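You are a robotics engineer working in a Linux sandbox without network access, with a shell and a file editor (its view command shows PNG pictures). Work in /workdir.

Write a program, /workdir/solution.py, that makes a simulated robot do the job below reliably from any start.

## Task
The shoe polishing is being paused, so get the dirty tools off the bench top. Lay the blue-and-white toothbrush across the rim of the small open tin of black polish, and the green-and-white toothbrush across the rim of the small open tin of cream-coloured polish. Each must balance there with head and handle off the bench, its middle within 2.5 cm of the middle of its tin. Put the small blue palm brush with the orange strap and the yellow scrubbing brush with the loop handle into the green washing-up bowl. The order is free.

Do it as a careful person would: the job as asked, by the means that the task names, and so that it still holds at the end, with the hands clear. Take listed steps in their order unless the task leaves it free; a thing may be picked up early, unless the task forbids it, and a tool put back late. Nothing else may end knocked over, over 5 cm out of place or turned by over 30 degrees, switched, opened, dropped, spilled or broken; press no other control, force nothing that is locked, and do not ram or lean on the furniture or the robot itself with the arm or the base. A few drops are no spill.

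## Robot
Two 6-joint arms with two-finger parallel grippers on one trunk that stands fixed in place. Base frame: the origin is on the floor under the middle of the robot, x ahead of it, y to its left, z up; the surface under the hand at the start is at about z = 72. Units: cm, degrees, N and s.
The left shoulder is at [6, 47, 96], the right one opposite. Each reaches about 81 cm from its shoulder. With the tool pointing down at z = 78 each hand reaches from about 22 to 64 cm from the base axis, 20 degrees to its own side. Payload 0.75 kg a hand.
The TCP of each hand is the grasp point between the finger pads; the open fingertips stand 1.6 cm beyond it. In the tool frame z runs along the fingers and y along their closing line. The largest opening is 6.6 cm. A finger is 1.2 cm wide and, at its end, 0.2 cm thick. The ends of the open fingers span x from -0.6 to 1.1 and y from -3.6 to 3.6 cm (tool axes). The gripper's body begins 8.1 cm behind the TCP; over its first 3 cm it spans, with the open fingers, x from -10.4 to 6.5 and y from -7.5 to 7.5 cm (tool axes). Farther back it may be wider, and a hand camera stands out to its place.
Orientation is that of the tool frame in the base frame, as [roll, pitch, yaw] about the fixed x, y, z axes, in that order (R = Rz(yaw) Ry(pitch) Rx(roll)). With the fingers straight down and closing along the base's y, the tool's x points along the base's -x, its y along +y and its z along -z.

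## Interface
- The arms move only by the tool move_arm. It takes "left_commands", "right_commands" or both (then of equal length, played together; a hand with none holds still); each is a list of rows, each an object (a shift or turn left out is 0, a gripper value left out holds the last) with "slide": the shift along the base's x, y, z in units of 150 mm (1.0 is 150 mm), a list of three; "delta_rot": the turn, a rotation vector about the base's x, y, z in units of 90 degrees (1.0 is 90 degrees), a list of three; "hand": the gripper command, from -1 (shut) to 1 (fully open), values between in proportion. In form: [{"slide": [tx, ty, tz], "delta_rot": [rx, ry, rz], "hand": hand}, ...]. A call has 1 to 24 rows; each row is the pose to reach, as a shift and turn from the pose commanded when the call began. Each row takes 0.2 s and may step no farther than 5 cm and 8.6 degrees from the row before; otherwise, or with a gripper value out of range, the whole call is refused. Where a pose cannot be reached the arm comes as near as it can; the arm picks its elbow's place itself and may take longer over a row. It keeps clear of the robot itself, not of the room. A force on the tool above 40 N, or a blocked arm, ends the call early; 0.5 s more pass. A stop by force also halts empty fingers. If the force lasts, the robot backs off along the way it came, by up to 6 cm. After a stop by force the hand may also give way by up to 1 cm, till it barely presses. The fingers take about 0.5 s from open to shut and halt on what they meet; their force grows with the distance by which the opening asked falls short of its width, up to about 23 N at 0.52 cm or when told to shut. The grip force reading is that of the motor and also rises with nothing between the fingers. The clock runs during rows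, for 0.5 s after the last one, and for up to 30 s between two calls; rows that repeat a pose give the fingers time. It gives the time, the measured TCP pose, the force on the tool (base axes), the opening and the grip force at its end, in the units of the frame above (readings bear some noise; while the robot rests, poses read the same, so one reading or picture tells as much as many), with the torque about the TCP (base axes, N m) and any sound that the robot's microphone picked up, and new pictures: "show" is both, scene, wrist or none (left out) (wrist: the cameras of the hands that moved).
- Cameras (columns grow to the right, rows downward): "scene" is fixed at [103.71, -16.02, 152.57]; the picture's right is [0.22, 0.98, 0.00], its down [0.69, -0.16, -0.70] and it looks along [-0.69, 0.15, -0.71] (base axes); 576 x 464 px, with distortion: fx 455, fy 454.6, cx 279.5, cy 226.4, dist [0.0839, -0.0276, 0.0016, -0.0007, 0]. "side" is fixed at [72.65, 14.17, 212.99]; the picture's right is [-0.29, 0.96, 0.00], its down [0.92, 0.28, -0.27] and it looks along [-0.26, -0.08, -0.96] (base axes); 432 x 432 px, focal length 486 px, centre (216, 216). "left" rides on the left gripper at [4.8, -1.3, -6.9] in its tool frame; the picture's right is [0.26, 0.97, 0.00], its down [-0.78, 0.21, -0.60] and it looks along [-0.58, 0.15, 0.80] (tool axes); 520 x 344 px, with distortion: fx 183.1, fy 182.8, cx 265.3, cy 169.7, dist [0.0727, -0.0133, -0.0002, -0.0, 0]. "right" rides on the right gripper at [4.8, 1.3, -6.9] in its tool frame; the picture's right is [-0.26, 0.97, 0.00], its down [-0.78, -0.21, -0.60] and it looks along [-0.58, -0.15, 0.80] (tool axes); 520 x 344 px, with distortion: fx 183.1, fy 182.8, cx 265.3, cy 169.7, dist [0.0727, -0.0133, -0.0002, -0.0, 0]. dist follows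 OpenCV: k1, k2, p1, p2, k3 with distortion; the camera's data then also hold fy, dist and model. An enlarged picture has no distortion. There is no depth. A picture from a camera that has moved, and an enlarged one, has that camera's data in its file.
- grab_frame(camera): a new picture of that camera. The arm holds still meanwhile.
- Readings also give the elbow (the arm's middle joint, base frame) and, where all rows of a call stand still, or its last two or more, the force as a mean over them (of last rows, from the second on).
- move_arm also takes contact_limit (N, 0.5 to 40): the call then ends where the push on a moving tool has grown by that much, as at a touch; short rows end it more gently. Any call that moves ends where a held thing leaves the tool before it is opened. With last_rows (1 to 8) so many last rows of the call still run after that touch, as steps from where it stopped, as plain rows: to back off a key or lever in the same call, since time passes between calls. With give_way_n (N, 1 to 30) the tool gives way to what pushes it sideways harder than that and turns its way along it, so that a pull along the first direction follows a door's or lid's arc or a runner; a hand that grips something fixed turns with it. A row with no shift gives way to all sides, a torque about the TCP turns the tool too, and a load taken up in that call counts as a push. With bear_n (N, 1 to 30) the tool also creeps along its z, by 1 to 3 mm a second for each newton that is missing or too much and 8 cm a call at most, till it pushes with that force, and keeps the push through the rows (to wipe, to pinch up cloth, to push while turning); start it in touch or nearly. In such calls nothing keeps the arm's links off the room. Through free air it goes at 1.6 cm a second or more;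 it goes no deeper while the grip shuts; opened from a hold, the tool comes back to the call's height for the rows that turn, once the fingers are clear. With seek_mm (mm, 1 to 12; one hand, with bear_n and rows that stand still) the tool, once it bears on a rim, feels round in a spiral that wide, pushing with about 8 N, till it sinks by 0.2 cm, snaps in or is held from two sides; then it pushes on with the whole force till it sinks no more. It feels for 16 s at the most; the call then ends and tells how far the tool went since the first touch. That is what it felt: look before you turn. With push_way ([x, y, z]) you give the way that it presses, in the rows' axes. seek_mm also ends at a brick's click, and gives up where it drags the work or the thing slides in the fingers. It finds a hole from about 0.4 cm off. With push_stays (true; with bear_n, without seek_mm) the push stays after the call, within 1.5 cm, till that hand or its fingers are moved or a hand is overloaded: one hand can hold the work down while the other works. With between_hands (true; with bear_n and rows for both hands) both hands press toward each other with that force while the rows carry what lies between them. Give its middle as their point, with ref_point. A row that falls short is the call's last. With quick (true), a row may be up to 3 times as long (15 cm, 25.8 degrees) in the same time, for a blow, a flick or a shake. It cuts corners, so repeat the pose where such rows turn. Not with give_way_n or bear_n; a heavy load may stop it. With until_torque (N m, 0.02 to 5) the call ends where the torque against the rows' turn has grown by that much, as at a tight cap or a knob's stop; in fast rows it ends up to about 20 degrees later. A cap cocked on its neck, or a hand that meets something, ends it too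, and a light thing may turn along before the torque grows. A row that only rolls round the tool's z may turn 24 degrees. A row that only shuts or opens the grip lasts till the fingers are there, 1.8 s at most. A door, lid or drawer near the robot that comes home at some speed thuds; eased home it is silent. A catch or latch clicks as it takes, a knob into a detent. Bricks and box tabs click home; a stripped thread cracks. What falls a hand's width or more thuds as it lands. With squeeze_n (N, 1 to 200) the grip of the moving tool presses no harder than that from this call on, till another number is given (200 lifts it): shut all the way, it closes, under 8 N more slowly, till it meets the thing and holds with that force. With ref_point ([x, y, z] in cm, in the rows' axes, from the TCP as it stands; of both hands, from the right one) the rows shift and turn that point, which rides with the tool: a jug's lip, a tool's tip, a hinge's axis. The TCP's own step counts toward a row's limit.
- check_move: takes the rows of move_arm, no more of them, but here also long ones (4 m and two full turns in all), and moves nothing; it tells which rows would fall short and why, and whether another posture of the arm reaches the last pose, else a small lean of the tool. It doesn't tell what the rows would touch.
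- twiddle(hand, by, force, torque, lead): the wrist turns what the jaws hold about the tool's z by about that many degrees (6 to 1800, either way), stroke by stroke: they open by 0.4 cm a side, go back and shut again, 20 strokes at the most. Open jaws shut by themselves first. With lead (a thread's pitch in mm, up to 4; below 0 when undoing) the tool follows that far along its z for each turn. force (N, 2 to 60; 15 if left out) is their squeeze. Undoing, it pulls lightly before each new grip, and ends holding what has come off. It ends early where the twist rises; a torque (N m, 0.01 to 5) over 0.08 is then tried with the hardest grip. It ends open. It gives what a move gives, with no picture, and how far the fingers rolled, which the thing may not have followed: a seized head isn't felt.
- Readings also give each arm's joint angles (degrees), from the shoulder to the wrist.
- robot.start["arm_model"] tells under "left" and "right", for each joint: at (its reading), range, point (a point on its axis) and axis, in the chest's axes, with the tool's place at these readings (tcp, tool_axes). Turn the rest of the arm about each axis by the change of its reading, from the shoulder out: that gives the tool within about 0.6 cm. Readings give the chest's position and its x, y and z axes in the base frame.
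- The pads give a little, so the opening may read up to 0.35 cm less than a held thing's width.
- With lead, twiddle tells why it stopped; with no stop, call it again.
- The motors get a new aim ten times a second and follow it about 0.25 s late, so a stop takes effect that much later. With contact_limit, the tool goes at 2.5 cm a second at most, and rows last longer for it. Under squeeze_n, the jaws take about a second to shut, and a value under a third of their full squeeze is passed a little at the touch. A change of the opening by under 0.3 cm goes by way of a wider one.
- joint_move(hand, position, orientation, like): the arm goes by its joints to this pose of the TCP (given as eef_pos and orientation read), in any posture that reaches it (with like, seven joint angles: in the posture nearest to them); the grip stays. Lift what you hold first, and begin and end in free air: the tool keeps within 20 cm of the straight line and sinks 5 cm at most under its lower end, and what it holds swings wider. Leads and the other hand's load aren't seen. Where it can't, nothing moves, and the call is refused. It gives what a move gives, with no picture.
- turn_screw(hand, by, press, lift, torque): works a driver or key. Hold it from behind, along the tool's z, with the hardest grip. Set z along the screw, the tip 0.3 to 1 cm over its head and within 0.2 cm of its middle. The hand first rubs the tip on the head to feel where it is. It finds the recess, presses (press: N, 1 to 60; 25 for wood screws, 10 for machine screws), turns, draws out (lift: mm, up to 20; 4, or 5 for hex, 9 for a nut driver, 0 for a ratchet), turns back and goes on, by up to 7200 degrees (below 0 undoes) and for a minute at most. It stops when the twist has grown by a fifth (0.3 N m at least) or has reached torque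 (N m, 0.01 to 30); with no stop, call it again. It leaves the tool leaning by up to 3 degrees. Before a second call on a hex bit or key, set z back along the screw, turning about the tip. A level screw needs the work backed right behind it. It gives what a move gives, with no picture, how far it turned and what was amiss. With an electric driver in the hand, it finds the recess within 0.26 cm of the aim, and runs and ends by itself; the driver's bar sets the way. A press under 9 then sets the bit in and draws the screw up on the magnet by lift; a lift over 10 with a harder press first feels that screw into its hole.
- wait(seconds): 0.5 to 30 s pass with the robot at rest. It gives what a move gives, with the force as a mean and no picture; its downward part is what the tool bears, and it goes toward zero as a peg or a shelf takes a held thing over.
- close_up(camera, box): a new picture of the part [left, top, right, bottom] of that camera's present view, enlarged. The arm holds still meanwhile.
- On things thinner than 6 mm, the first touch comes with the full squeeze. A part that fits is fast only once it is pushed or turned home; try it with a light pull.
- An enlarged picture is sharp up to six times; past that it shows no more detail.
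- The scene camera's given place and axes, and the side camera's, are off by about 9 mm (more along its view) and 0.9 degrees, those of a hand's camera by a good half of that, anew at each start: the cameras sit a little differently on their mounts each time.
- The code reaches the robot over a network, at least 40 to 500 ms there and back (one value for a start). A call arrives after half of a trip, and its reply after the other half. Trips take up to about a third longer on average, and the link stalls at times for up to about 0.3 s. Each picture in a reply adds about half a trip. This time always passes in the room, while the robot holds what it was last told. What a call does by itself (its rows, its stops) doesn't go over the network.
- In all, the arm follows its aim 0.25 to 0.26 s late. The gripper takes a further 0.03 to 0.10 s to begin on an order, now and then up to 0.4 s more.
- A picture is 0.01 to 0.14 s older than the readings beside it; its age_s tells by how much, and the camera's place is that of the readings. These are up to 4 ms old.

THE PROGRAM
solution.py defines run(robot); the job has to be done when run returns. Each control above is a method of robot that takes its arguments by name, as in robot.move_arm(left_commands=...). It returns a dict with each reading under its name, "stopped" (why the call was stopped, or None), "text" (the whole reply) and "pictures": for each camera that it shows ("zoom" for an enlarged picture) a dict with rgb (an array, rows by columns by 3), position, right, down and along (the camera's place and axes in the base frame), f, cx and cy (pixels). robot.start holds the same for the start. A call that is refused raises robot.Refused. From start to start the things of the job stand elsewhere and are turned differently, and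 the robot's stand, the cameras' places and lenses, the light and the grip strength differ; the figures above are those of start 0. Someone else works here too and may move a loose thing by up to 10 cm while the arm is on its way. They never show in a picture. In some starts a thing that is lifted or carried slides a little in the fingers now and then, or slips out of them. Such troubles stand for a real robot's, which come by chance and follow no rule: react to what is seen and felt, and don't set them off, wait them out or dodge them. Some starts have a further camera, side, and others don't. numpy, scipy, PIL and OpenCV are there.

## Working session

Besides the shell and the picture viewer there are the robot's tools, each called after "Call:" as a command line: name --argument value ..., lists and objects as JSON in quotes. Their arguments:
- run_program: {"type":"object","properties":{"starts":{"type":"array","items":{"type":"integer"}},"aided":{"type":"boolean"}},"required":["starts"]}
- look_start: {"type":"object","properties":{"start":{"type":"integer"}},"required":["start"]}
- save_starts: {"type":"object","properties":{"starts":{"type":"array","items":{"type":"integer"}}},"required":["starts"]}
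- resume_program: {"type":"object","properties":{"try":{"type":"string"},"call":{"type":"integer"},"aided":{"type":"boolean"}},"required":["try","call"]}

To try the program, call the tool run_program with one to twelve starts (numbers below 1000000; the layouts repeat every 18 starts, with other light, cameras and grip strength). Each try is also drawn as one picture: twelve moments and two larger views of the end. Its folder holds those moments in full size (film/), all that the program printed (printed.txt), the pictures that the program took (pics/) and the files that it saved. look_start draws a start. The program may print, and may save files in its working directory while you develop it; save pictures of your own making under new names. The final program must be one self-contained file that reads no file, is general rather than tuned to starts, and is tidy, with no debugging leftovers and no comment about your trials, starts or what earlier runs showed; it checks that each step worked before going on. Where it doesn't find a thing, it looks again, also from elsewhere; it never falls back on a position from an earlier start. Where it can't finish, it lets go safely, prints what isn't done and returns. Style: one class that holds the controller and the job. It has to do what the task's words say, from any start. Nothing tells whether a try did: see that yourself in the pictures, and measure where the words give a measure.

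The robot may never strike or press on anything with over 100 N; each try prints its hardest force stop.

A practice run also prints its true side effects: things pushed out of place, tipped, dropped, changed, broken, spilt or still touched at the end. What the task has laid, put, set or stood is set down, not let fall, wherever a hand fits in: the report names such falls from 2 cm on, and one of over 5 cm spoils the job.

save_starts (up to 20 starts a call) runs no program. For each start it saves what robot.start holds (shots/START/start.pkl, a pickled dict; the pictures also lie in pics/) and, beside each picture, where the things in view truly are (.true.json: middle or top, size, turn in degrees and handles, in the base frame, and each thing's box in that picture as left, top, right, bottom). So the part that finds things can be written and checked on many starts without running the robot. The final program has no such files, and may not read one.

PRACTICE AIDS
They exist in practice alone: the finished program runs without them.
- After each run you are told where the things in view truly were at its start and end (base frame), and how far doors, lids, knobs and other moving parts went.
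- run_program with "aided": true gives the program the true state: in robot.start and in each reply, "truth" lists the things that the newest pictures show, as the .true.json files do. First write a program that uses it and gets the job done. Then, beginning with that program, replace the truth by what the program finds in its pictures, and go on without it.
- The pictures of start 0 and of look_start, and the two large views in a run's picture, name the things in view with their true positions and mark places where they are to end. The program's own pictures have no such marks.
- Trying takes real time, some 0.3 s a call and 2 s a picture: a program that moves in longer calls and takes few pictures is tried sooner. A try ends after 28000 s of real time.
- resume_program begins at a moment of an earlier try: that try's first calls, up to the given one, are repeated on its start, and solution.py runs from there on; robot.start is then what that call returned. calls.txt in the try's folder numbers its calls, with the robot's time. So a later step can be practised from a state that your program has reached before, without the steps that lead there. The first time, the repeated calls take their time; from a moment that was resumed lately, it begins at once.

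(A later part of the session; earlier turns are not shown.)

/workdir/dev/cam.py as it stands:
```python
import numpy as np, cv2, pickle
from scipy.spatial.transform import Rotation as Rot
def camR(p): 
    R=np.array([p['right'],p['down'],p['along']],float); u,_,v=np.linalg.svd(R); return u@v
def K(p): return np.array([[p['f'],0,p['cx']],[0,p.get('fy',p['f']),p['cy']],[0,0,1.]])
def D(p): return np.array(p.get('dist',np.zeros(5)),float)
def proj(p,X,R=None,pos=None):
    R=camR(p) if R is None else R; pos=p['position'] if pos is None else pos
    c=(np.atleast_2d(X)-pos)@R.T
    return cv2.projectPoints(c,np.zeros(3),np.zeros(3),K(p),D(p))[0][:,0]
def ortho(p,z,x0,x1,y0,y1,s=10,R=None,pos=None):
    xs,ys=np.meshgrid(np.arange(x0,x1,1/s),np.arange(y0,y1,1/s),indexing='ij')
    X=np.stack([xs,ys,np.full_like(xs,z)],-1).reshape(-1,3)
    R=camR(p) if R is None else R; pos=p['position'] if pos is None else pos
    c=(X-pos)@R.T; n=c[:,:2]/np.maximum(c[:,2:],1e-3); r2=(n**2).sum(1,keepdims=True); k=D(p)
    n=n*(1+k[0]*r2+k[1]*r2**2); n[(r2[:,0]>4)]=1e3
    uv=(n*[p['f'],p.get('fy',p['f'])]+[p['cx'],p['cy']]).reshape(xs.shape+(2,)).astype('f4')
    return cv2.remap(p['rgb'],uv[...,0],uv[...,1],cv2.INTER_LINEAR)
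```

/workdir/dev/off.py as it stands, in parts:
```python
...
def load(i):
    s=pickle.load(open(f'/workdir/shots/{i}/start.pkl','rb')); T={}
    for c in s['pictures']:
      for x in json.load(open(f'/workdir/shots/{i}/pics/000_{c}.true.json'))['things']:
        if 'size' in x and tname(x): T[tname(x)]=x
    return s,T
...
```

```bash
cd /workdir; cat src/d_vision.py
```

```text
# ------------------------------------------------------------------ pictures

def make_view(picture):
    """A picture freed of lens distortion, with its camera as given."""
    rgb = np.ascontiguousarray(picture["rgb"], np.uint8)
    lens = np.array([[picture["f"], 0, picture["cx"]],
                     [0, picture.get("fy", picture["f"]), picture["cy"]], [0, 0, 1]], float)
    known = np.ones(rgb.shape[:2], np.uint8)
    if picture.get("dist") is not None:
        dist = np.array(picture["dist"], float)
        rgb = cv2.undistort(rgb, lens, dist)
        known = (cv2.undistort(known * 255, lens, dist) > 250).astype(np.uint8)
    u, _, v = np.linalg.svd(np.array([picture[k] for k in ("right", "down", "along")], float))
    return SimpleNamespace(rgb=rgb, lens=lens, known=known, axes=u @ v,
                           eye=np.array(picture["position"], float))


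def project(view, points):
    """Pixels of points; those behind the camera land far outside the picture."""
    m = (view.lens @ view.axes).astype(np.float32)
    c = (np.asarray(points, np.float32) - view.eye.astype(np.float32)) @ m.T
    return np.where(c[..., 2:] > .05, c[..., :2] / np.maximum(c[..., 2:], .05), np.float32(-1e4))


def sample(image, pixels):
    """Image values at pixels of any array shape, zero outside the picture."""
    flat = pixels.reshape(-1, 2).astype(np.float32)
    padded = np.pad(flat, ((0, -len(flat) % 1024), (0, 0))).reshape(-1, 1024, 2)
    values = cv2.remap(image, padded, None, cv2.INTER_LINEAR)
    return values.reshape((-1,) + image.shape[2:])[:len(flat)].reshape(pixels.shape[:-1] + image.shape[2:])


def paint(mask, view, points, value, grow=0):
    """Fills the picture of a convex body into a mask."""
    depth = (points - view.eye) @ view.axes[2]
    points = points + np.maximum(.3 - depth, 0)[:, None] * view.axes[2]
    if depth.max() > .3:
        hull = cv2.convexHull(np.clip(project(view, points), -2e4, 2e4).round().astype(np.int32))
        cv2.fillConvexPoly(mask, hull, value)
        if grow:
            cv2.polylines(mask, [hull], True, value, 2 * grow + 1)


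def bench_colour(view):
    """Mean RGB of the bare, lit bench top: the reference for this camera's colour cast."""
    points = grid(np.arange(24, 62, .7), np.arange(-55, 55, .7), [BENCH])
    rgb = sample(view.rgb, project(view, points)).astype(float)
    tint = np.log((rgb[:, ::2] + 6) / (rgb[:, 1:2] + 6))
    plain = (rgb.min(1) > 45) & (rgb.max(1) < 220) & (np.abs(tint).max(1) < .3)
    near = plain
    for radius in (.15, .08, .05):
        near = plain & (np.linalg.norm(tint - np.median(tint[near], 0), axis=1) < radius)
    return np.median(rgb[near], 0)


def features(view, blur):
    """Colour features, scaled so that a step of 1 is a clear edge, and colour classes (0 to 1)."""
    rgb = cv2.GaussianBlur(view.rgb.astype(np.float32), (0, 0), blur) * (100 / view.white).astype(np.float32)
    r, g, b = np.moveaxis(np.log(rgb + 6), -1, 0)
    light = (r + g + b) / 3 - np.float32(np.log(106))
    green, blue, yellow = g - (r + b) / 2, b - (r + g) / 2, np.minimum(r, g + .1) - b
    plastic = rgb[..., 1] - (rgb[..., 0] + rgb[..., 2]) / 2
    edges = {"light": light / .25, "dark": -light / .3, "neutral": (r - g) / .06,
             "green": np.minimum(g - r, g - b + .05) / .12, "blue": blue / .2, "orange": (r - g) / .3,
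             "yellow": np.sqrt(rgb[..., :2].min(-1)) - np.sqrt(rgb[..., 2]), "plastic": plastic / 15,
             "cream": (light + 2 * np.clip(r - b, 0, .35)) / .35}
    classes = {"green": ramp(np.minimum(g - r, g - b + .05), .04, .16),
               "bottle": ramp(g - b, .2, .45) * ramp(g - r, .05, .25),
               "blue": ramp(blue, .1, .3),
               "orange": ramp(r - g, .15, .35),
               "yellow": ramp(yellow, .15, .35) * ramp(r - g, .45, .35),
               "cream": ramp(light + 2 * np.clip(r - b, 0, .3), .1, .4) * ramp(r - b, .6, .5) * ramp(r - g, -.02, .04),
               "black": ramp(light, .05, -.15) * ramp(np.abs(r - b), .3, .2) * ramp(np.abs(green), .3, .2),
               "bench": ramp(np.hypot(r - g, b - g), .11, .06)}
    return edges, classes


def outline(model, origin, axes, eye):
    """Points on the visible outline of a placed shape, with their outward normals, by feature."""
    ahead = unit(origin + model.level * UP - eye)
    across = unit(np.cross(ahead, [.3, 1, .1]))
    frame = np.array([across, np.cross(ahead, across), ahead])

    def flat(points):
        c = (points - eye) @ frame.T
        return (100 * c[:, :2] / np.maximum(c[:, 2:], .5)).astype(np.float32)

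    bodies = [points @ axes.T + origin for points, _ in model.parts]
    rings = [body[cv2.convexHull(flat(body), returnPoints=False)[:, 0]] for body in bodies]
    found = {}
    for ring, (_, kinds) in zip(rings, model.parts):
        closed = np.vstack([ring, ring[:1]])
        sides = np.diff(closed, axis=0)
        normals = np.cross(sides, unit(ring - eye))
        way = np.r_[0, np.cumsum(np.linalg.norm(normals, axis=1) + 1e-6)]
        count = int(way[-1] / model.step) + 1
        at = (np.arange(count) + .5) * way[-1] / count
        i = np.searchsorted(way, at) - 1
        points = closed[i] + sides[i] * ((at - way[i]) / np.diff(way)[i])[:, None]
        keep = np.ones(count, bool)
        for other, (_, other_kinds) in zip(rings, model.parts):
            if other is not ring and other_kinds == kinds:
                polygon = flat(other)
                keep &= [cv2.pointPolygonTest(polygon, (float(u), float(v)), False) < 0 for u, v in flat(points)]
        found.setdefault(kinds, []).append(np.c_[points, unit(normals[i])][keep])
    return {kinds: np.vstack(rows) for kinds, rows in found.items()}


def match(view, maps, known, model, origin, axes, shifts, depths, thin=1):
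    """Merit, edge quality and visible share of a shape's outline at each shift of its place."""
    total, seen, count = 0, 0, 0
    for kinds, rows in outline(model, origin, axes, view.eye).items():
        points, normals = rows[::thin, :3], rows[::thin, 3:]
        for depth in depths:
            inner = project(view, (points - min(depth, .7 * model.depth) * normals) + shifts[:, None])
            outer = project(view, (points + depth * normals) + shifts[:, None])
            visible = (sample(known, inner) > .99) & (sample(known, outer) > .99)
            step = np.max([sample(maps[k], inner) - sample(maps[k], outer) for k in kinds], axis=0)
            total = total + (step / np.sqrt(1 + step * step) * visible).sum(1)
            seen = seen + visible.sum(1)
            count += len(points)
    return (total - .3 * seen) / count, total / np.maximum(seen, 1), seen / count


def locate(view, known, model, middle, radius, z=BENCH, yaws=None, lie=np.eye(3)):
    """Best match of a shape that stands at height z within a radius of a place, or None."""
    middle = np.array([middle[0], middle[1], z])
    pixel = np.linalg.norm(middle + model.level * UP - view.eye) / view.lens[0, 0]
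    maps, classes = features(view, max(.7, .1 / pixel))
    known = known.astype(np.float32)
    spots = grid(*[span(radius + 4 * bool(model.period), model.step)] * 2, [0]) + middle
    if model.colour:
        at = project(view, spots + (lie @ model.spot)[2] * UP)
        hidden = sample(known, at) < .99 if radius < 5 else False
        spots = spots[(sample(classes[model.colour], at) * sample(known, at) > .5) | hidden]
    if yaws is None:
        yaws = np.arange(0, model.period or 1, 7.5)
    rough = []
    for yaw in yaws:
        axes = about(2, yaw) @ lie
        origins = spots - axes @ model.spot * [1, 1, 0]
        origins = origins[np.linalg.norm(origins - middle, axis=1) <= radius]
        cells = np.floor((origins[:, :2] - middle[:2]) / 30 + .5) @ [1, 100]
        for cell in np.unique(cells):
            group = origins[cells == cell]
            centre = group.mean(0)
            merit = match(view, maps, known, model, centre, axes, group - centre,
                          [max(model.depth, 2 * pixel)], thin=2)[0]
            rough.append((merit.max(), group[merit.argmax()], yaw))
    starts = []
    for _, origin, yaw in sorted(rough, key=lambda r: -r[0]):
        if len(starts) < 3 and all(np.linalg.norm(origin - o) > 2 or abs(wrap(yaw - y, model.period or 360)) > 25
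                                   for o, y in starts):
            starts.append((origin, yaw))
    fits = [refine(view, maps, known, model, origin, yaw, lie, pixel) for origin, yaw in starts]
    for fit in fits:
        fit.colour = colour_share(view, classes, known, model, fit, lie)
    fits = [fit for fit in fits if fit.quality > .55 and fit.visible > .25 and fit.colour > .55]
    return max(fits, key=lambda fit: fit.merit, default=None)


def refine(view, maps, known, model, origin, yaw, lie, pixel):
    """Climbs to the nearest best match."""
    depths = [max(.15, 1.2 * pixel), max(.6 * model.depth, 2 * pixel)]
    for scale in (1, 1, .5, .25, .12):
        shifts = grid(*[span(2, 1) * scale * model.step * .6] * 2, [0])
        best = None
        for turn in (0, -4 * scale, 4 * scale) if model.period else (0,):
            merit, quality, visible = match(view, maps, known, model, origin, about(2, yaw + turn) @ lie, shifts, depths)
            i = merit.argmax()
            if best is None or merit[i] > best.merit:
                best = SimpleNamespace(origin=origin + shifts[i], yaw=yaw + turn, merit=merit[i],
                                       quality=quality[i], visible=visible[i])
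        origin, yaw = best.origin, best.yaw
    return best


def colour_share(view, classes, known, model, fit, lie):
    """How much of the main part of a matched shape has the shape's colour."""
    if not model.colour:
        return 1.0
    body = model.parts[0][0]
    middle = body.mean(0)
    points = np.vstack([middle + k * (body - middle) for k in (.3, .55, .8)])
    at = project(view, points @ (about(2, fit.yaw) @ lie).T + fit.origin)
    visible = sample(known, at) > .99
    return sample(classes[model.colour], at)[visible].mean() if visible.any() else 0.0


# ------------------------------------------------------------------ the hand

def finger_edges(width):
    """Points and directions along the finger edges that a hand's camera sees (tool frame)."""
    points, directions = [], []
    for s in (-1, 1):
        corners = np.array([(1.52, 1.07, -1.5), (.85, -.13, 1.6), (.85, 0, 1.6), (-.22, 0, 1.6), (-1.07, 0, -3)])
        corners = (corners + [0, width / 2, 0]) * [1, s, 1]
        for i, at in ((0, np.linspace(0, .93, 20)), (2, np.linspace(.2, .8, 6)), (3, np.linspace(.05, 1, 20))):
            side = corners[i + 1] - corners[i]
            points.append(corners[i] + at[:, None] * side)
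            directions.append(np.tile(s * unit(side), (len(at), 1)))
    return np.vstack(points), np.vstack(directions)


def finger_bodies(width):
    """Convex bodies (tool frame) that cover the fingers."""
    tip = [(.85, 0, 1.6), (-.25, 0, 1.6), (.85, .1, 1.6), (-1.9, 0, -7.5), (1.75, 0, -3), (1.85, 1.7, -3), (-1, 1.7, -3)]
    root = [(x, y, z) for x, z in ((1.8, -2.7), (2.8, -4.4), (3, -5.6), (2.6, -7.5), (-1.9, -7.5)) for y in (0, 2.6)]
    return [(np.array(body) + [0, width / 2, 0]) * [1, s, 1] for body in (tip, root) for s in (-1, 1)]


def mount_error(shots):
    """Where a hand's camera truly sits, as a shift in the tool frame, from its fingers' edges."""
    best = np.zeros(3)
    for half, step, gap in ((1.8, .2, 4), (.3, .05, 2)):
        shifts = grid(*[span(half, step)] * 3) + best
        score = 0
        for view, tcp, axes, width in shots:
            points, directions = finger_edges(width)
            points = (points - shifts[:, None]) @ axes.T + tcp
            at = project(view, points)
            along = unit(project(view, points + .02 * directions @ axes.T) - at)
            normal = gap * along[..., ::-1] * [-1, 1]
            grey = cv2.GaussianBlur(np.log(view.rgb.mean(2, dtype=np.float32) + 12), (0, 0), gap / 2.5)
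            score = score + np.clip(sample(grey, at + normal) - sample(grey, at - normal), -.5, .8).mean(1)
        best = shifts[score.argmax()]
    return best
```

```bash
cd /workdir; cat src/e_plan.py; cat dev/off.py; cat dev/t8.py; cat dev/t10.py; cat dev/base.py; cat dev/sheet.py
```

```text
# ------------------------------------------------------------------ reach and clearance

DOWN = np.diag([-1.0, 1.0, -1.0])
TIP = np.array([.3, 0, 1.6])
BLOCKED = 100.0


def hand_capsules(hand, width):
    """The hand's bulk in the tool frame: (end, end, radius). The fingers come first."""
    y, s = width / 2, -SIDE[hand]
    fingers = [((xa, k * (y + ya), za), (xb, k * (y + yb), zb), r) for k in (1, -1) for xa, ya, za, xb, yb, zb, r in
               ((.3, 0, 1.1, .3, .2, 0, .5), (.2, .4, -1.3, .2, .7, -3, 1.1), (.5, 1.1, -5, .5, 1.1, -7, 2))]
    return fingers + [((1.7, -6.2, -9.7), (1.7, 6.2, -9.7), 1.6), ((-1.7, -6.2, -9.7), (-1.7, 6.2, -9.7), 1.6),
                      ((-8.9, -.6, -11.5), (-8.9, .6, -11.5), 2.6), ((-3.5, 0, -12), (-6.5, 0, -12), 1.7),
                      ((5.3, 1.4 * s, -7.6), (3.5, 1.4 * s, -8.6), 1.4), ((0, 0, -13), (0, 0, -20), 3.2)]


def beads(capsules):
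    """Rows (x, y, z, radius) of spheres that fill capsules."""
    return np.array([(*point, r) for a, b, r in capsules for point in
                     np.linspace(a, b, 2 + int(np.linalg.norm(np.subtract(a, b)) / 2.6))])


def hull_points(model):
    """Points on the edges of a shape's bulk, in its own frame."""
    points = []
    for half_x, half_y, radius, height in model.slabs:
        ring = rounded_box(half_x, half_y, radius, 0)[1::3]
        sides = grid(span(half_x - radius, 2.5), [-half_y, half_y], [0])
        points += [np.vstack([ring, sides]) + z * UP for z in ([height] if points else [0, height])]
    return np.vstack(points)


def box_distance(points, half_x, half_y, radius):
    """Signed level distance from a rectangle with round corners."""
    qx, qy = np.abs(points[..., 0]) - (half_x - radius), np.abs(points[..., 1]) - (half_y - radius)
    return np.hypot(np.maximum(qx, 0), np.maximum(qy, 0)) + np.minimum(np.maximum(qx, qy), 0) - radius


def prism_distance(aside, above):
    return np.hypot(np.maximum(aside, 0), np.maximum(above, 0)) + np.minimum(np.maximum(aside, above), 0)


def distance_to(thing, points):
    """Distance of points from a thing; the bowl is hollow."""
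    local = (points - thing.origin.astype(np.float32)) @ about(2, thing.yaw).astype(np.float32)
    z = local[..., 2]
    if thing.name == "bowl":
        out = box_distance(local, 15.2, 11.15, 6.2)
        wall = prism_distance(np.abs(out + 2.2 - .155 * np.minimum(z, 15)) - .25, z - 15)
        lip = prism_distance(np.abs(out - .9) - .95, np.abs(z - 14.4) - .6)
        return np.minimum(wall, lip)
    return np.min([prism_distance(box_distance(local, *slab[:3]), z - slab[3]) for slab in thing.shape.slabs], axis=0)


def posture(arm, tcp, axes):
    """For tool poses: the wrist, the elbow, the last joint's angle and the margin to the arm's limits."""
    tool = axes[..., 2]
    wrist = tcp - arm.tool * tool
    span_ = wrist - arm.shoulder
    out = unit(span_ * [1, 1, 0])
    radius, length = np.hypot(span_[..., 0], span_[..., 1]), np.linalg.norm(span_, axis=-1)
    opening = np.arccos(np.clip((arm.upper ** 2 + length ** 2 - arm.fore ** 2) / (2 * arm.upper * length), -1, 1))
    rise = np.arctan2(span_[..., 2], radius) + opening
    elbow = arm.shoulder + arm.upper * (np.cos(rise)[..., None] * out + np.sin(rise)[..., None] * UP)
    fore = unit(wrist - elbow)
    hinge = unit(np.cross(fore, tool))
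    bend = np.degrees(np.arccos(np.clip((fore * tool).sum(-1), -1, 1)))
    twist = np.degrees(np.arccos(np.clip((hinge * np.cross(UP, out)).sum(-1), -1, 1)))
    roll = np.degrees(np.arctan2(-(np.cross(hinge, axes[..., 1]) * tool).sum(-1), (hinge * axes[..., 1]).sum(-1)))
    margin = np.min([arm.upper + arm.fore - .7 - length, (np.degrees(rise) - 10) / 3, radius - 14, (bend - 10) / 3,
                     (120 - bend) / 3, (100 - twist) / 6, (168 - np.abs(roll)) / 5], axis=0)
    return SimpleNamespace(wrist=wrist, elbow=elbow, roll=roll, margin=margin)


def crowding(gap, wanted):
    """Cost of a gap that is smaller than wanted."""
    return np.maximum(wanted - gap, 0) ** 2 + BLOCKED * (gap < .1)


def apply(axes, points):
    """Each of several rotations applied to one point or to each of several."""
    return axes @ points if points.ndim == 1 else points @ np.swapaxes(axes, -1, -2)


def grasps(model):
    """Ways to hold a shape: tool place and axes in its frame, with a cost for leaning."""
    flip, lean, roll = grid([0, 180], span(48, 8), [0, -10, 10]).T
    axes = about(2, flip) @ about(0, roll) @ about(1, lean) @ DOWN
    tcp = model.grip.point + apply(axes, np.array([0, 0, model.grip.past]) - TIP)
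    corners = TIP + grid([-.55, .55], [-model.grip.opening / 2, model.grip.opening / 2], [0])
    lowest = (tcp[:, None] + apply(axes, corners))[..., 2].min(1)
    tcp[:, 2] += np.maximum(min(model.grip.point[2] - model.grip.past, .2) - lowest, 0)
    return [SimpleNamespace(tcp=p, axes=r, cost=c) for p, r, c in zip(tcp, axes, (lean / 24) ** 2 + (roll / 8) ** 2)]

import sys,json,pickle,time; sys.path.insert(0,'/workdir/dev')
from sheet import sheet
exec(''.join(open(f'/workdir/src/{n}.py').read() for n in ('a_head','b_geom','c_models','d_vision')))
np.set_printoptions(suppress=True,precision=2,linewidth=200)
NAMES={'washing up bowl':'bowl','blue palm brush':'palm brush','scrubbing brush':'scrubbing brush','tin of black polish':'black tin','tin of clear polish':'cream tin','shoe cleaner spray':'spray bottle'}
def tname(x):
    if x['name']=='toothbrush': return 'blue toothbrush' if x['centre'][1]>0 else 'green toothbrush'
    return NAMES.get(x['name'])
def load(i):
    s=pickle.load(open(f'/workdir/shots/{i}/start.pkl','rb')); T={}
    for c in s['pictures']:
      for x in json.load(open(f'/workdir/shots/{i}/pics/000_{c}.true.json'))['things']:
        if 'size' in x and tname(x): T[tname(x)]=x
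    return s,T
def draw(im,view,model,fit,lie=np.eye(3),col=(0,0,255)):
    for rows in outline(model,fit.origin,about(2,fit.yaw)@lie,view.eye).values():
        for u in project(view,rows[:,:3]): cv2.circle(im,(int(round(u[0])),int(round(u[1]))),0,col,-1)
from off import *
ims=[]
for i in range(18):
    s,T=load(i); v=make_view(s['pictures']['scene']); v.white=bench_colour(v); im=v.rgb[:,:,::-1].copy(); known=v.known.copy(); o=[];t0=time.time()
    for n,m in SHAPES.items():
        f=locate(v,known,m,(40,0) if n=='bowl' else (46,0) if n!='spray bottle' else (58,-50),22 if n in('bowl','spray bottle') else 60)
        if f is None: o.append(n[:7]+' ---'); continue
        draw(im,v,m,f)
        if n=='bowl': paint(known,v,BOWL_BODY@about(2,f.yaw).T+f.origin,0,1)
        e=f.origin[:2]-T[n]['centre'][:2] if n in T else f.origin[:2]
        o.append('%s %.1f,%.1f,%.0f q%.2f'%(n[:7],*e,wrap(f.yaw-T[n]['yaw'],m.period) if m.period and n in T else 0,f.quality))
    print(i,' | '.join(o),'%.0fs'%(time.time()-t0)); ims.append(im[100:])
sheet(ims[:9],'/workdir/dev/a.png',3,576,364);sheet(ims[9:],'/workdir/dev/b.png',3,576,364)
from off import *
exec(open('/workdir/src/e_plan.py').read())
s,T=load(0)
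def arm(s,h):
    m=s['arm_model'][h]; p=np.array(m['point']); n=np.linalg.norm
    return SimpleNamespace(shoulder=p[1]+s['chest position'],upper=n(p[3]-p[1]),fore=n(p[5]-p[3]),tool=n(m['tcp']-p[5]))
L=pickle.load(open('../runs/004_start2/log.pkl','rb'))
for t,r in L[5::4]:
    h=t[4:]; a=arm(s,h); R=Rotation.from_euler('xyz',r[h+'_orientation'],degrees=True).as_matrix()
    q=posture(a,np.array(r[h+'_eef_pos']),R); print(h,r[h+'_joint angles'],r[h+'_elbow'],q.elbow,q.roll,q.margin)
# best in-bowl hand poses for the palm brush, any grasp
m=SHAPES['palm brush']; H=hull_points(m); B=beads(hand_capsules('left',6.6)); print(len(H),len(B))
for i in (3,11,2,0):
    s,T=load(i); a=arm(s,'left'); bowl=SimpleNamespace(name='bowl',origin=np.r_[T['bowl']['centre'][:2],72],yaw=T['bowl']['yaw'])
    G=grid(span(9,1),span(6,.75),np.arange(0,360,15)); O=np.c_[G[:,:2],np.full(len(G),.4)]@about(2,bowl.yaw).T+bowl.origin; A=about(2,G[:,2]+bowl.yaw)
    k=distance_to(bowl,O[:,None]+apply(A,H)).min(1)>.8; O,A,G=O[k],A[k],G[k]; best=[]
    for g in grasps(m)[:39]:
        P=O+apply(A,g.tcp); R=A@g.axes
        mg=np.min([posture(a,P+dz*UP,R).margin for dz in(0,8,16)],0); k=mg>1
        if not k.any(): continue
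        X=P[k,None]+apply(R[k],B[:,:3]); c=np.min([(distance_to(bowl,X+dz*UP)-B[:,3]).min(1) for dz in(0,3,6,9)],0)
        j=c.argmax(); best.append((round(float(c[j]),1),round(float(g.cost),1),G[k][j],mg[k][j].round(1),g.axes[:,2]))
    print(i,len(O)); [print('  ',b) for b in sorted(best,key=lambda b:-b[0])[:4]]
import numpy as np, pickle, time, cv2
from scipy.spatial.transform import Rotation as Rot
LOG=[]
def keep(tag,r):
    LOG.append((tag,r)); return r
def dump(): pickle.dump(LOG,open('log.pkl','wb'))
DOWN=np.diag([-1.,1,-1])
def ori(yaw=0,lean=0):
    return Rot.from_euler('z',yaw,degrees=True).as_matrix()@Rot.from_euler('y',-lean,degrees=True).as_matrix()@DOWN
class X:
    def __init__(s,robot):
        s.r=robot; s.last=robot.start; keep('start',robot.start)
    def pose(s,h):
        return np.array(s.last[h+'_eef_pos'],float),Rot.from_euler('xyz',s.last[h+'_orientation'],degrees=True).as_matrix()
    def go(s,h,p,R=None,grip=None,show='none',step=3.0,tag='',hold=0,**kw):
        p0,R0=s.pose(h)
        d=np.array(p,float)-p0
        w=np.zeros(3) if R is None else Rot.from_matrix(R@R0.T).as_rotvec(degrees=True)
        n=int(max(1,np.ceil(np.linalg.norm(d)/step),np.ceil(np.linalg.norm(w)/8)))
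        rows=[]
        for i in list(range(1,n+1))+[n]*hold:
            row={'slide':list(d*i/n/15),'delta_rot':list(w*i/n/90)}
            if grip is not None: row['hand']=grip
            rows.append(row)
        s.last=keep(tag or 'go',s.r.move_arm(**{h+'_commands':rows},show=show,**kw))
        p1,R1=s.pose(h)
        print(tag,h,'t',s.last['t'],'err',np.round(p1-p,2),'rot',None if R is None else np.round(Rot.from_matrix(R1@R.T).as_rotvec(degrees=True),1),'F',s.last[h+'_ft_force'],'w',s.last[h+'_gripper_width'],s.last[h+'_gripper_force'],s.last['stopped'])
        return s.last
def truth(r,name,side=None):
    for t in r['truth']:
        if name in t['name'] and 'centre' in t and (side is None or t['centre'][1]*side>0): return t
import cv2,numpy as np,sys
def sheet(ims,out,cols=3,w=520,h=360,labels=None):
    T=[]
    for k,im in enumerate(ims):
        if isinstance(im,str): im=cv2.imread(im)
        s=min(w/im.shape[1],h/im.shape[0]); im=cv2.resize(im,None,fx=s,fy=s,interpolation=cv2.INTER_AREA if s<1 else cv2.INTER_LINEAR)
        t=np.zeros((h,w,3),np.uint8); t[:im.shape[0],:im.shape[1]]=im[:h,:w]
        if labels: cv2.putText(t,str(labels[k]),(4,16),0,.5,(0,255,255),1)
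        T.append(t)
    while len(T)%cols: T.append(np.zeros((h,w,3),np.uint8))
    cv2.imwrite(out,np.vstack([np.hstack(T[i:i+cols]) for i in range(0,len(T),cols)]))
if __name__=='__main__':
    a=sys.argv[1:]; cols=int(a[1]); w,h=map(int,a[2].split('x'))
    sheet(a[3:],a[0],cols,w,h,[x.split('/')[-1] for x in a[3:]])
```

```bash
cd /workdir; cat dev/t9.py; cat dev/fing.py; cat solution.py; ls runs/*/; cat runs/004_start2/printed.txt | head -80; python3 -c "
import json;print(json.dumps(json.load(open('shots/0/pics/000_scene.true.json')))[:5000])"
```

```text
from off import *
ims=[];lab=[]
def one(p,white,n,c,r=8):
    v=make_view(p); v.white=white; m=SHAPES[n]; m.good=0
    f=locate(v,v.known,m,c,r); im=v.rgb[:,:,::-1].copy()
    if f:
        for rows in outline(m,f.origin,about(2,f.yaw),v.eye).values():
            for u in project(v,rows[:,:3]): cv2.circle(im,(int(round(u[0])),int(round(u[1]))),2,(0,0,255),-1)
    ims.append(im);lab.append('%.2f'%f.quality if f else '-')
    return v
L=pickle.load(open('../runs/002_start0/log.pkl','rb')); w=bench_colour(make_view(L[0][1]['pictures']['scene']))
Z=[r['pictures']['zoom'] for t,r in L if t=='zoom']
one(Z[1],w,'palm brush',(34,40));v=one(Z[2],w,'scrubbing brush',(33,-34));
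e,c=features(v,2); ims.append(cv2.cvtColor(np.clip(e['yellow']*50+60,0,255).astype('u1'),cv2.COLOR_GRAY2BGR));lab.append('')
v=one(Z[3],w,'bowl',(39,-3))
L=dict(pickle.load(open('../runs/003_start4/log.pkl','rb')))
for cam in('scene','side'):
    w=bench_colour(make_view(L['start']['pictures'][cam]))
    for t,n,c in(('scrub','scrubbing brush',(28,-22)),('palm','palm brush',(35,29))): one(L[t+'_'+cam]['pictures']['zoom'],w,n,c)
for i in (10,16,6,17):
    s,T=load(i); v=make_view(s['pictures']['scene']); v.white=bench_colour(v); im=v.rgb[:,:,::-1].copy()
    f=locate(v,v.known,SHAPES['cream tin'],T['cream tin']['centre'],8); d=f.origin-T['cream tin']['centre']
    o=np.array([{10:(62,-56),16:(57,-51),6:(57,-51),17:(57,-46)}[i]+(72,)],float)[0]+d*[1,1,0]
    u=project(v,o+10*UP).astype(int); x0,y0=max(0,u[0]-80),min(464-160,max(0,u[1]-80))
    im=cv2.resize(im[y0:y0+160,x0:x0+160],None,fx=2.5,fy=2.5,interpolation=cv2.INTER_CUBIC)
    for rows in outline(SHAPES['spray bottle'],o,about(2,-70),v.eye).values():
        for q in project(v,rows[:,:3]): cv2.circle(im,tuple(((q-[x0,y0]+.5)*2.5).astype(int)),1,(0,0,255),-1)
    ims.append(im);lab.append(i)
sheet(ims,'a.png',4,420,380,lab)
import sys; sys.path.insert(0,'dev')
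from cam import *; from sheet import sheet
from scipy.optimize import least_squares
from scipy.ndimage import map_coordinates, gaussian_filter
def toolcam(r,h):
    p=r['pictures'][h];P=np.array(r[h+'_eef_pos']);R=Rot.from_euler('xyz',r[h+'_orientation'],degrees=True).as_matrix()
    return (p['position']-P)@R, camR(p)@R
def pr(p,c):
    n=c[...,:2]/c[...,2:]; r2=(n**2).sum(-1,keepdims=True); k=p['dist']
    return n*(1+k[0]*r2+k[1]*r2**2)*[p['f'],p['fy']]+[p['cx'],p['cy']]
def edges(m,w):
    ax,bx,cx,dx,dy,ay=m; E=[]
    for s in(-1,1):
        A=np.array([ax,s*w/2,1.6]);B=np.array([bx,s*w/2,1.6]);C=np.array([cx,s*w/2,-3]);D=np.array([dx,s*(w/2+dy),-1.5]);A2=A+[0,s*ay,0]
        for a,b,t in((D,A2,np.linspace(0,.93,20)),(A,B,np.linspace(.2,.8,6)),(B,C,np.linspace(.05,1,20))):
            E.append((a+t[:,None]*(b-a),np.tile(s*(b-a)/np.linalg.norm(b-a),(len(t),1))))
    return np.vstack([e[0] for e in E]),np.vstack([e[1] for e in E])
def uvn(p,pos,R,X,T):
    u=pr(p,(X-pos[...,None,:])@R.T); v=pr(p,(X+.01*T-pos[...,None,:])@R.T)-u; v/=np.linalg.norm(v,axis=-1,keepdims=True)
    return u,np.stack([-v[...,1],v[...,0]],-1)
def samp(g,u): return map_coordinates(g,[u[...,1],u[...,0]],order=1,mode='nearest')
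def search(r,h,m):
    p=r['pictures'][h]; pos,R=toolcam(r,h); X,T=edges(m,r[h+'_gripper_width'])
    g=np.log(p['rgb'].astype('f4').mean(2)+12); best=np.zeros(3)
    for span,step,d in((1.6,.2,4),(.3,.05,2)):
        a=np.arange(-span,span+.01,step); G=np.stack(np.meshgrid(a,a,a),-1).reshape(-1,3)+best
        u,n=uvn(p,pos+G,R,X,T); gg=gaussian_filter(g,d/2.5)
        sc=np.clip(samp(gg,u+d*n)-samp(gg,u-d*n),-.5,.8).mean(1); best=G[sc.argmax()]
    return best,sc.max()
if __name__=='__main__':
    L=dict((t,r) for t,r in pickle.load(open('runs/003_start4/log.pkl','rb')))
    r=L['open1.0']; p=r['pictures']['right']; pos,R=toolcam(r,'right')
    obs={'A':[(189.4,150),(325.6,115)],'B':[(197.5,163.8),(325.6,135.6)],'C':[(150,340.6),(456,342)],'D':[(62.5,206),(520,126)]}
    def res(q):
        ax,bx,cx,dx,dy=q[:5]; t=q[5:8]; o=[]
        for i,s in enumerate((-1,1)):
            P={'A':[ax,s*3.3,1.6],'B':[bx,s*3.3,1.6]}
            for k in 'AB': o+=list(pr(p,(np.array(P[k])-pos-t)@R.T)-obs[k][i])
            C=np.array(P['B'])+q[8+i]*(np.array([cx,s*3.3,-3])-P['B']); o+=list(pr(p,(C-pos-t)@R.T)-obs['C'][i])
            Dd=np.array(P['A'])+q[10+i]*(np.array([dx,s*(3.3+dy),-1.5])-P['A']); o+=list(pr(p,(Dd-pos-t)@R.T)-obs['D'][i])
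        return o+[(ax+bx)*10]
    f=least_squares(res,[.6,-.6,-1,1,1.5,0,0,0,1,1,1,1]); print(f.x.round(2),np.abs(f.fun).max())
    m=np.r_[f.x[:5],0.1]
    S=[(pickle.load(open(f'shots/{i}/start.pkl','rb')),h) for i in range(18) for h in('left','right')]
    X,T=edges(m,6.6);u,n=uvn(p,pos+f.x[5:8],R,X,T);print(u[0],n[0])
    for it in range(2):
        off=[search(r,h,m) for r,h in S]; O=[]
        for (r,h),(t,sc) in zip(S,off):
            p=r['pictures'][h]; pos,R=toolcam(r,h); X,T=edges(m,r[h+'_gripper_width']); u,n=uvn(p,pos+t,R,X,T)
            g=gaussian_filter(p['rgb'].astype('f4').mean(2),.8); d=np.arange(-4,4.01,.25)
            pf=samp(g,u[:,None]+d[:,None]*n[:,None]); gr=np.gradient(pf,axis=1); k=gr.argmax(1)
            O.append((u+d[k,None]*n,n,gr.max(1)>1.5,pos,R,p,r[h+'_gripper_width']))
        def res(q):
            o=[]
            for i,(e,n,ok,pos,R,p,w) in enumerate(O):
                X,T=edges(q[:6],w); u=pr(p,(X-pos-q[6+3*i:9+3*i])@R.T); o.append(((u-e)*n).sum(1)*ok)
            return np.r_[np.concatenate(o),q[6:].reshape(-1,3).mean(0)*[1e3,0,0]]
        f=least_squares(res,np.r_[m,np.concatenate([t for t,_ in off])],loss='soft_l1',f_scale=.5)
        m=f.x[:6]; t=f.x[6:].reshape(-1,3); print(m.round(2),t.mean(0).round(2),t.std(0).round(2),np.median(np.abs(f.fun)),np.round([s for _,s in off],2).min())
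    print(np.abs(t-np.array([a for a,_ in off])).max(0)); print(t.round(2)[:12])
    pickle.dump(t,open('dev/mount.pkl','wb'))
    ims=[]
    for (r,h),tt in list(zip(S,t))[8:20]:
        p=r['pictures'][h]; pos,R=toolcam(r,h); X,T=edges(m,6.6); u,n=uvn(p,pos+tt,R,X,T); im=p['rgb'][:,:,::-1].copy()
        for q in u: cv2.circle(im,tuple(q.round().astype(int)),1,(0,0,255),-1)
        ims.append(im)
    sheet(ims,'dev/a.png',4,416,276)
import numpy as np, pickle, time, cv2
from scipy.spatial.transform import Rotation as Rot
LOG=[]
def keep(tag,r):
    LOG.append((tag,r)); return r
def dump(): pickle.dump(LOG,open('log.pkl','wb'))
DOWN=np.diag([-1.,1,-1])
def ori(yaw=0,lean=0):
    return Rot.from_euler('z',yaw,degrees=True).as_matrix()@Rot.from_euler('y',-lean,degrees=True).as_matrix()@DOWN
class X:
    def __init__(s,robot):
        s.r=robot; s.last=robot.start; keep('start',robot.start)
    def pose(s,h):
        return np.array(s.last[h+'_eef_pos'],float),Rot.from_euler('xyz',s.last[h+'_orientation'],degrees=True).as_matrix()
    def go(s,h,p,R=None,grip=None,show='none',step=3.0,tag='',hold=0,**kw):
        p0,R0=s.pose(h)
        d=np.array(p,float)-p0
        w=np.zeros(3) if R is None else Rot.from_matrix(R@R0.T).as_rotvec(degrees=True)
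        n=int(max(1,np.ceil(np.linalg.norm(d)/step),np.ceil(np.linalg.norm(w)/8)))
        rows=[]
        for i in list(range(1,n+1))+[n]*hold:
            row={'slide':list(d*i/n/15),'delta_rot':list(w*i/n/90)}
            if grip is not None: row['hand']=grip
            rows.append(row)
        s.last=keep(tag or 'go',s.r.move_arm(**{h+'_commands':rows},show=show,**kw))
        p1,R1=s.pose(h)
        print(tag,h,'t',s.last['t'],'err',np.round(p1-p,2),'rot',None if R is None else np.round(Rot.from_matrix(R1@R.T).as_rotvec(degrees=True),1),'F',s.last[h+'_ft_force'],'w',s.last[h+'_gripper_width'],s.last[h+'_gripper_force'],s.last['stopped'])
        return s.last
def truth(r,name,side=None):
    for t in r['truth']:
        if name in t['name'] and 'centre' in t and (side is None or t['centre'][1]*side>0): return t
def pix(p,X):
    c=np.array([p['right'],p['down'],p['along']])@(np.array(X,float)-p['position']); n=c[:2]/c[2]; k=p.get('dist',[0,0]); r2=n@n
    return n*(1+k[0]*r2+k[1]*r2*r2)*p['f']+[p['cx'],p['cy']],c[2]
def zoom(robot,cam,X,half,tag):
    p=robot.start['pictures'][cam]; u,d=pix(p,X); r=half*p['f']/d; H,W=p['rgb'].shape[:2]
    b=[int(max(0,u[0]-r)),int(max(0,u[1]-r)),int(min(W,u[0]+r)),int(min(H,u[1]+r))]
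    try: keep(tag,robot.close_up(camera=cam,box=b))
    except robot.Refused as e: print(e)
def run(robot):
    x=X(robot); S=robot.start
    for cam in ('scene','side'):
        for y in (-35,35): zoom(robot,cam,[45,y,72],28,'ref')
    for h,s in (('left',1),('right',-1)):
        P=[(30,30,105,0,0),(30,32,92,0,0),(28,32,86,0,0),(28,32,92,0,0),(40,32,95,0,0),(48,32,98,0,0),(40,28,98,90,0),(40,28,90,90,0),(40,45,98,0,0),(40,48,100,-90,0),(42,35,100,-60,0),(40,30,100,0,-20),(25,30,100,0,20),(40,30,100,90,-20),(40,10,103,60,0),(30,30,105,0,0)]
        for px,py,pz,yaw,lean in P:
            x.go(h,[px,s*py,pz],ori(s*yaw,lean),show='wrist',tag='look'+h)
    dump()
runs/002_start0/:
calls.txt
film
film.png
log.pkl
pics
printed.txt
solution.py

runs/003_start4/:
calls.txt
film
film.png
log.pkl
pics
printed.txt
solution.py

runs/004_start15/:
calls.txt
film
film.png
log.pkl
pics
printed.txt
solution.py

runs/004_start2/:
calls.txt
film
film.png
log.pkl
pics
printed.txt
solution.py
lookleft left t 2.8 err [ 0.07 -0.18  0.34] rot [0.2 0.7 0.1] F [11.5, -7.6, 6.6] w 6.61 0.0 None
lookleft left t 4.4 err [-0.19  0.25  0.82] rot [-1.3 -1.3 -0. ] F [1.6, -1.1, 6.6] w 6.61 0.1 None
lookleft left t 5.6 err [0.15 0.11 0.02] rot [-0.3 -0.   0.2] F [2.8, -0.6, 6.5] w 6.61 0.0 None
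lookleft left t 6.6 err [-0.47  0.26 -1.27] rot [ 1.3  1.7 -0.2] F [0.6, 1.6, -10.0] w 6.61 0.0 None
lookleft left t 8.2 err [ 0.   -0.2   0.53] rot [-0.6 -1.2  0.2] F [-13.5, 5.5, -4.2] w 6.61 0.1 None
lookleft left t 9.5 err [-0.03 -0.12 -0.21] rot [-0.2  0.2  0. ] F [-18.1, 4.8, -4.8] w 6.61 0.0 None
lookleft left t 12.5 err [ 0.61  0.1  -0.6 ] rot [ 1.6  1.7 -0.4] F [17.3, -8.4, 3.3] w 6.61 0.0 None
lookleft left t 13.7 err [-0.15 -0.01  1.4 ] rot [-0.4 -1.6  0.2] F [4.4, -0.6, 5.9] w 6.61 0.0 None
lookleft left t 16.7 err [-0.37 -0.16 -1.51] rot [-0.3  2.9  0.1] F [-1.8, -1.1, -10.1] w 6.61 0.1 None
lookleft left t 19.7 err [0.15 0.05 0.04] rot [-2.5  2.3  0.3] F [-2.0, -1.3, -10.6] w 6.61 0.0 None
lookleft left t 21.4 err [-0.16  0.32  0.91] rot [ 1.2 -1.1 -0.7] F [-14.5, 5.5, -6.2] w 6.61 0.1 None
lookleft left t 23.6 err [ 0.23 -0.07 -0.05] rot [ 1.1  0.2 -0.4] F [-16.2, 7.9, -6.1] w 6.61 0.0 None
lookleft left t 25.4 err [ 0.24 -0.25  0.13] rot [0.2 0.5 0.6] F [7.6, -9.4, 4.5] w 6.61 0.1 None
lookleft left t 28.6 err [-0.52  0.14 -0.13] rot [ 1.6 -0.1 -0.5] F [-13.7, 4.1, -5.4] w 6.61 0.0 None
lookleft left t 30.6 err [ 0.24  0.09 -0.08] rot [-0.3  0.5  0.5] F [-17.4, 17.4, -9.4] w 6.61 0.1 None
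lookleft left t 32.8 err [ 0.37 -0.55 -0.03] rot [-0.5  0.9 -0.1] F [10.3, -7.6, 5.8] w 6.61 0.1 None
lookright right t 34.2 err [ 0.07  0.16 -0.12] rot [-0.3  0.7  0. ] F [11.3, 8.3, 4.2] w 6.61 0.1 None
lookright right t 35.9 err [-0.18 -0.26  0.85] rot [ 1.  -1.   0.1] F [-0.7, 1.1, 6.6] w 6.61 0.1 None
lookright right t 37.1 err [ 0.11 -0.02  0.09] rot [ 0.4 -0.2  0. ] F [1.6, -0.8, 7.5] w 6.61 0.1 None
lookright right t 38.1 err [-0.54 -0.33 -1.39] rot [-1.3  1.6 -0.2] F [2.4, -0.9, -9.7] w 6.61 0.1 None
lookright right t 39.7 err [-0.03  0.37  0.68] rot [ 0.8 -1.3  0. ] F [-12.1, -4.4, -2.8] w 6.61 0.0 None
lookright right t 40.9 err [ 0.05  0.11 -0.04] rot [ 0.2  0.4 -0.3] F [-15.4, -4.6, -4.4] w 6.61 0.0 None
lookright right t 43.9 err [ 0.51 -0.2  -0.95] rot [-1.8  2.   0.7] F [16.6, 8.2, 1.3] w 6.61 0.0 None
lookright right t 45.1 err [-0.06 -0.04  1.46] rot [ 1.  -1.8 -0.4] F [1.4, 0.6, 6.1] w 6.61 0.0 None
lookright right t 48.1 err [-0.26  0.29 -1.6 ] rot [ 0.2  2.5 -0.1] F [1.9, 0.5, -9.4] w 6.61 0.0 None
lookright right t 51.2 err [ 0.17 -0.07  0.28] rot [ 2.3  2.1 -0.1] F [-0.7, 0.9, -8.0] w 6.61 0.0 None
lookright right t 53.0 err [-0.17 -0.28  1.  ] rot [-0.9 -1.4  0.3] F [-12.8, -5.4, -5.5] w 6.61 0.1 None
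lookright right t 55.2 err [ 0.11 -0.02 -0.1 ] rot [-0.8  0.1  0.7] F [-15.2, -6.4, -4.5] w 6.61 0.0 None
lookright right t 57.0 err [ 0.27  0.22 -0.19] rot [-0.2  1.1 -0.7] F [7.1, 8.9, 3.1] w 6.61 0.0 None
lookright right t 60.0 err [-0.47 -0.16  0.19] rot [-2.  -0.7  0.5] F [-12.4, -3.5, -4.0] w 6.61 0.0 None
lookright right t 62.1 err [ 0.32 -0.14 -0.29] rot [ 0.3  0.5 -0.9] F [-15.0, -17.1, -8.2] w 6.61 0.1 None
lookright right t 64.4 err [ 0.32  0.55 -0.15] rot [-0.2  1.2  0.4] F [10.8, 9.1, 4.2] w 6.61 0.1 None
{"time_s": 0.0, "things": [{"name": "toothbrush", "centre": [41.6, 25.9, 72.8], "size": [19.0, 1.5, 1.7], "yaw": -90.0, "tilt": 0, "foot_top_z": [72.0, 73.7], "handles": [[41.6, 29.7, 72.4]], "box": [355, 249, 432, 268]}, {"name": "tin of black polish", "centre": [48.0, 38.3, 73.0], "size": [7.4, 7.4, 2.0], "yaw": 102.0, "tilt": 0, "foot_top_z": [72.0, 74.0], "box": [440, 253, 477, 284]}, {"name": "toothbrush", "centre": [42.9, -40.1, 72.8], "size": [19.0, 1.5, 1.7], "yaw": -90.0, "tilt": 0, "foot_top_z": [72.0, 73.7], "handles": [[42.9, -36.3, 72.4]], "box": [47, 307, 146, 332]}, {"name": "tin of clear polish", "centre": [54.3, -29.2, 73.0], "size": [7.4, 7.4, 2.0], "yaw": -44.0, "tilt": 0, "foot_top_z": [72.0, 74.0], "box": [133, 335, 175, 375]}, {"name": "blue palm brush", "centre": [34.0, 40.1, 73.4], "size": [8.2, 5.0, 2.9], "yaw": -28.0, "tilt": 0, "foot_top_z": [72.0, 74.9], "box": [425, 209, 448, 239]}, {"name": "washing up bowl", "centre": [38.8, -3.0, 79.5], "size": [34.0, 26.0, 15.0], "yaw": 175.0, "tilt": 0, "foot_top_z": [72.0, 87.0], "box": [205, 173, 343, 323]}, {"name": "scrubbing brush", "centre": [32.7, -33.6, 76.2], "size": [16.3, 6.3, 8.4], "yaw": -47.0, "tilt": 0, "foot_top_z": [72.0, 80.4], "handles": [[32.0, -32.9, 79.5]], "box": [97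, 234, 161, 299]}]}
```

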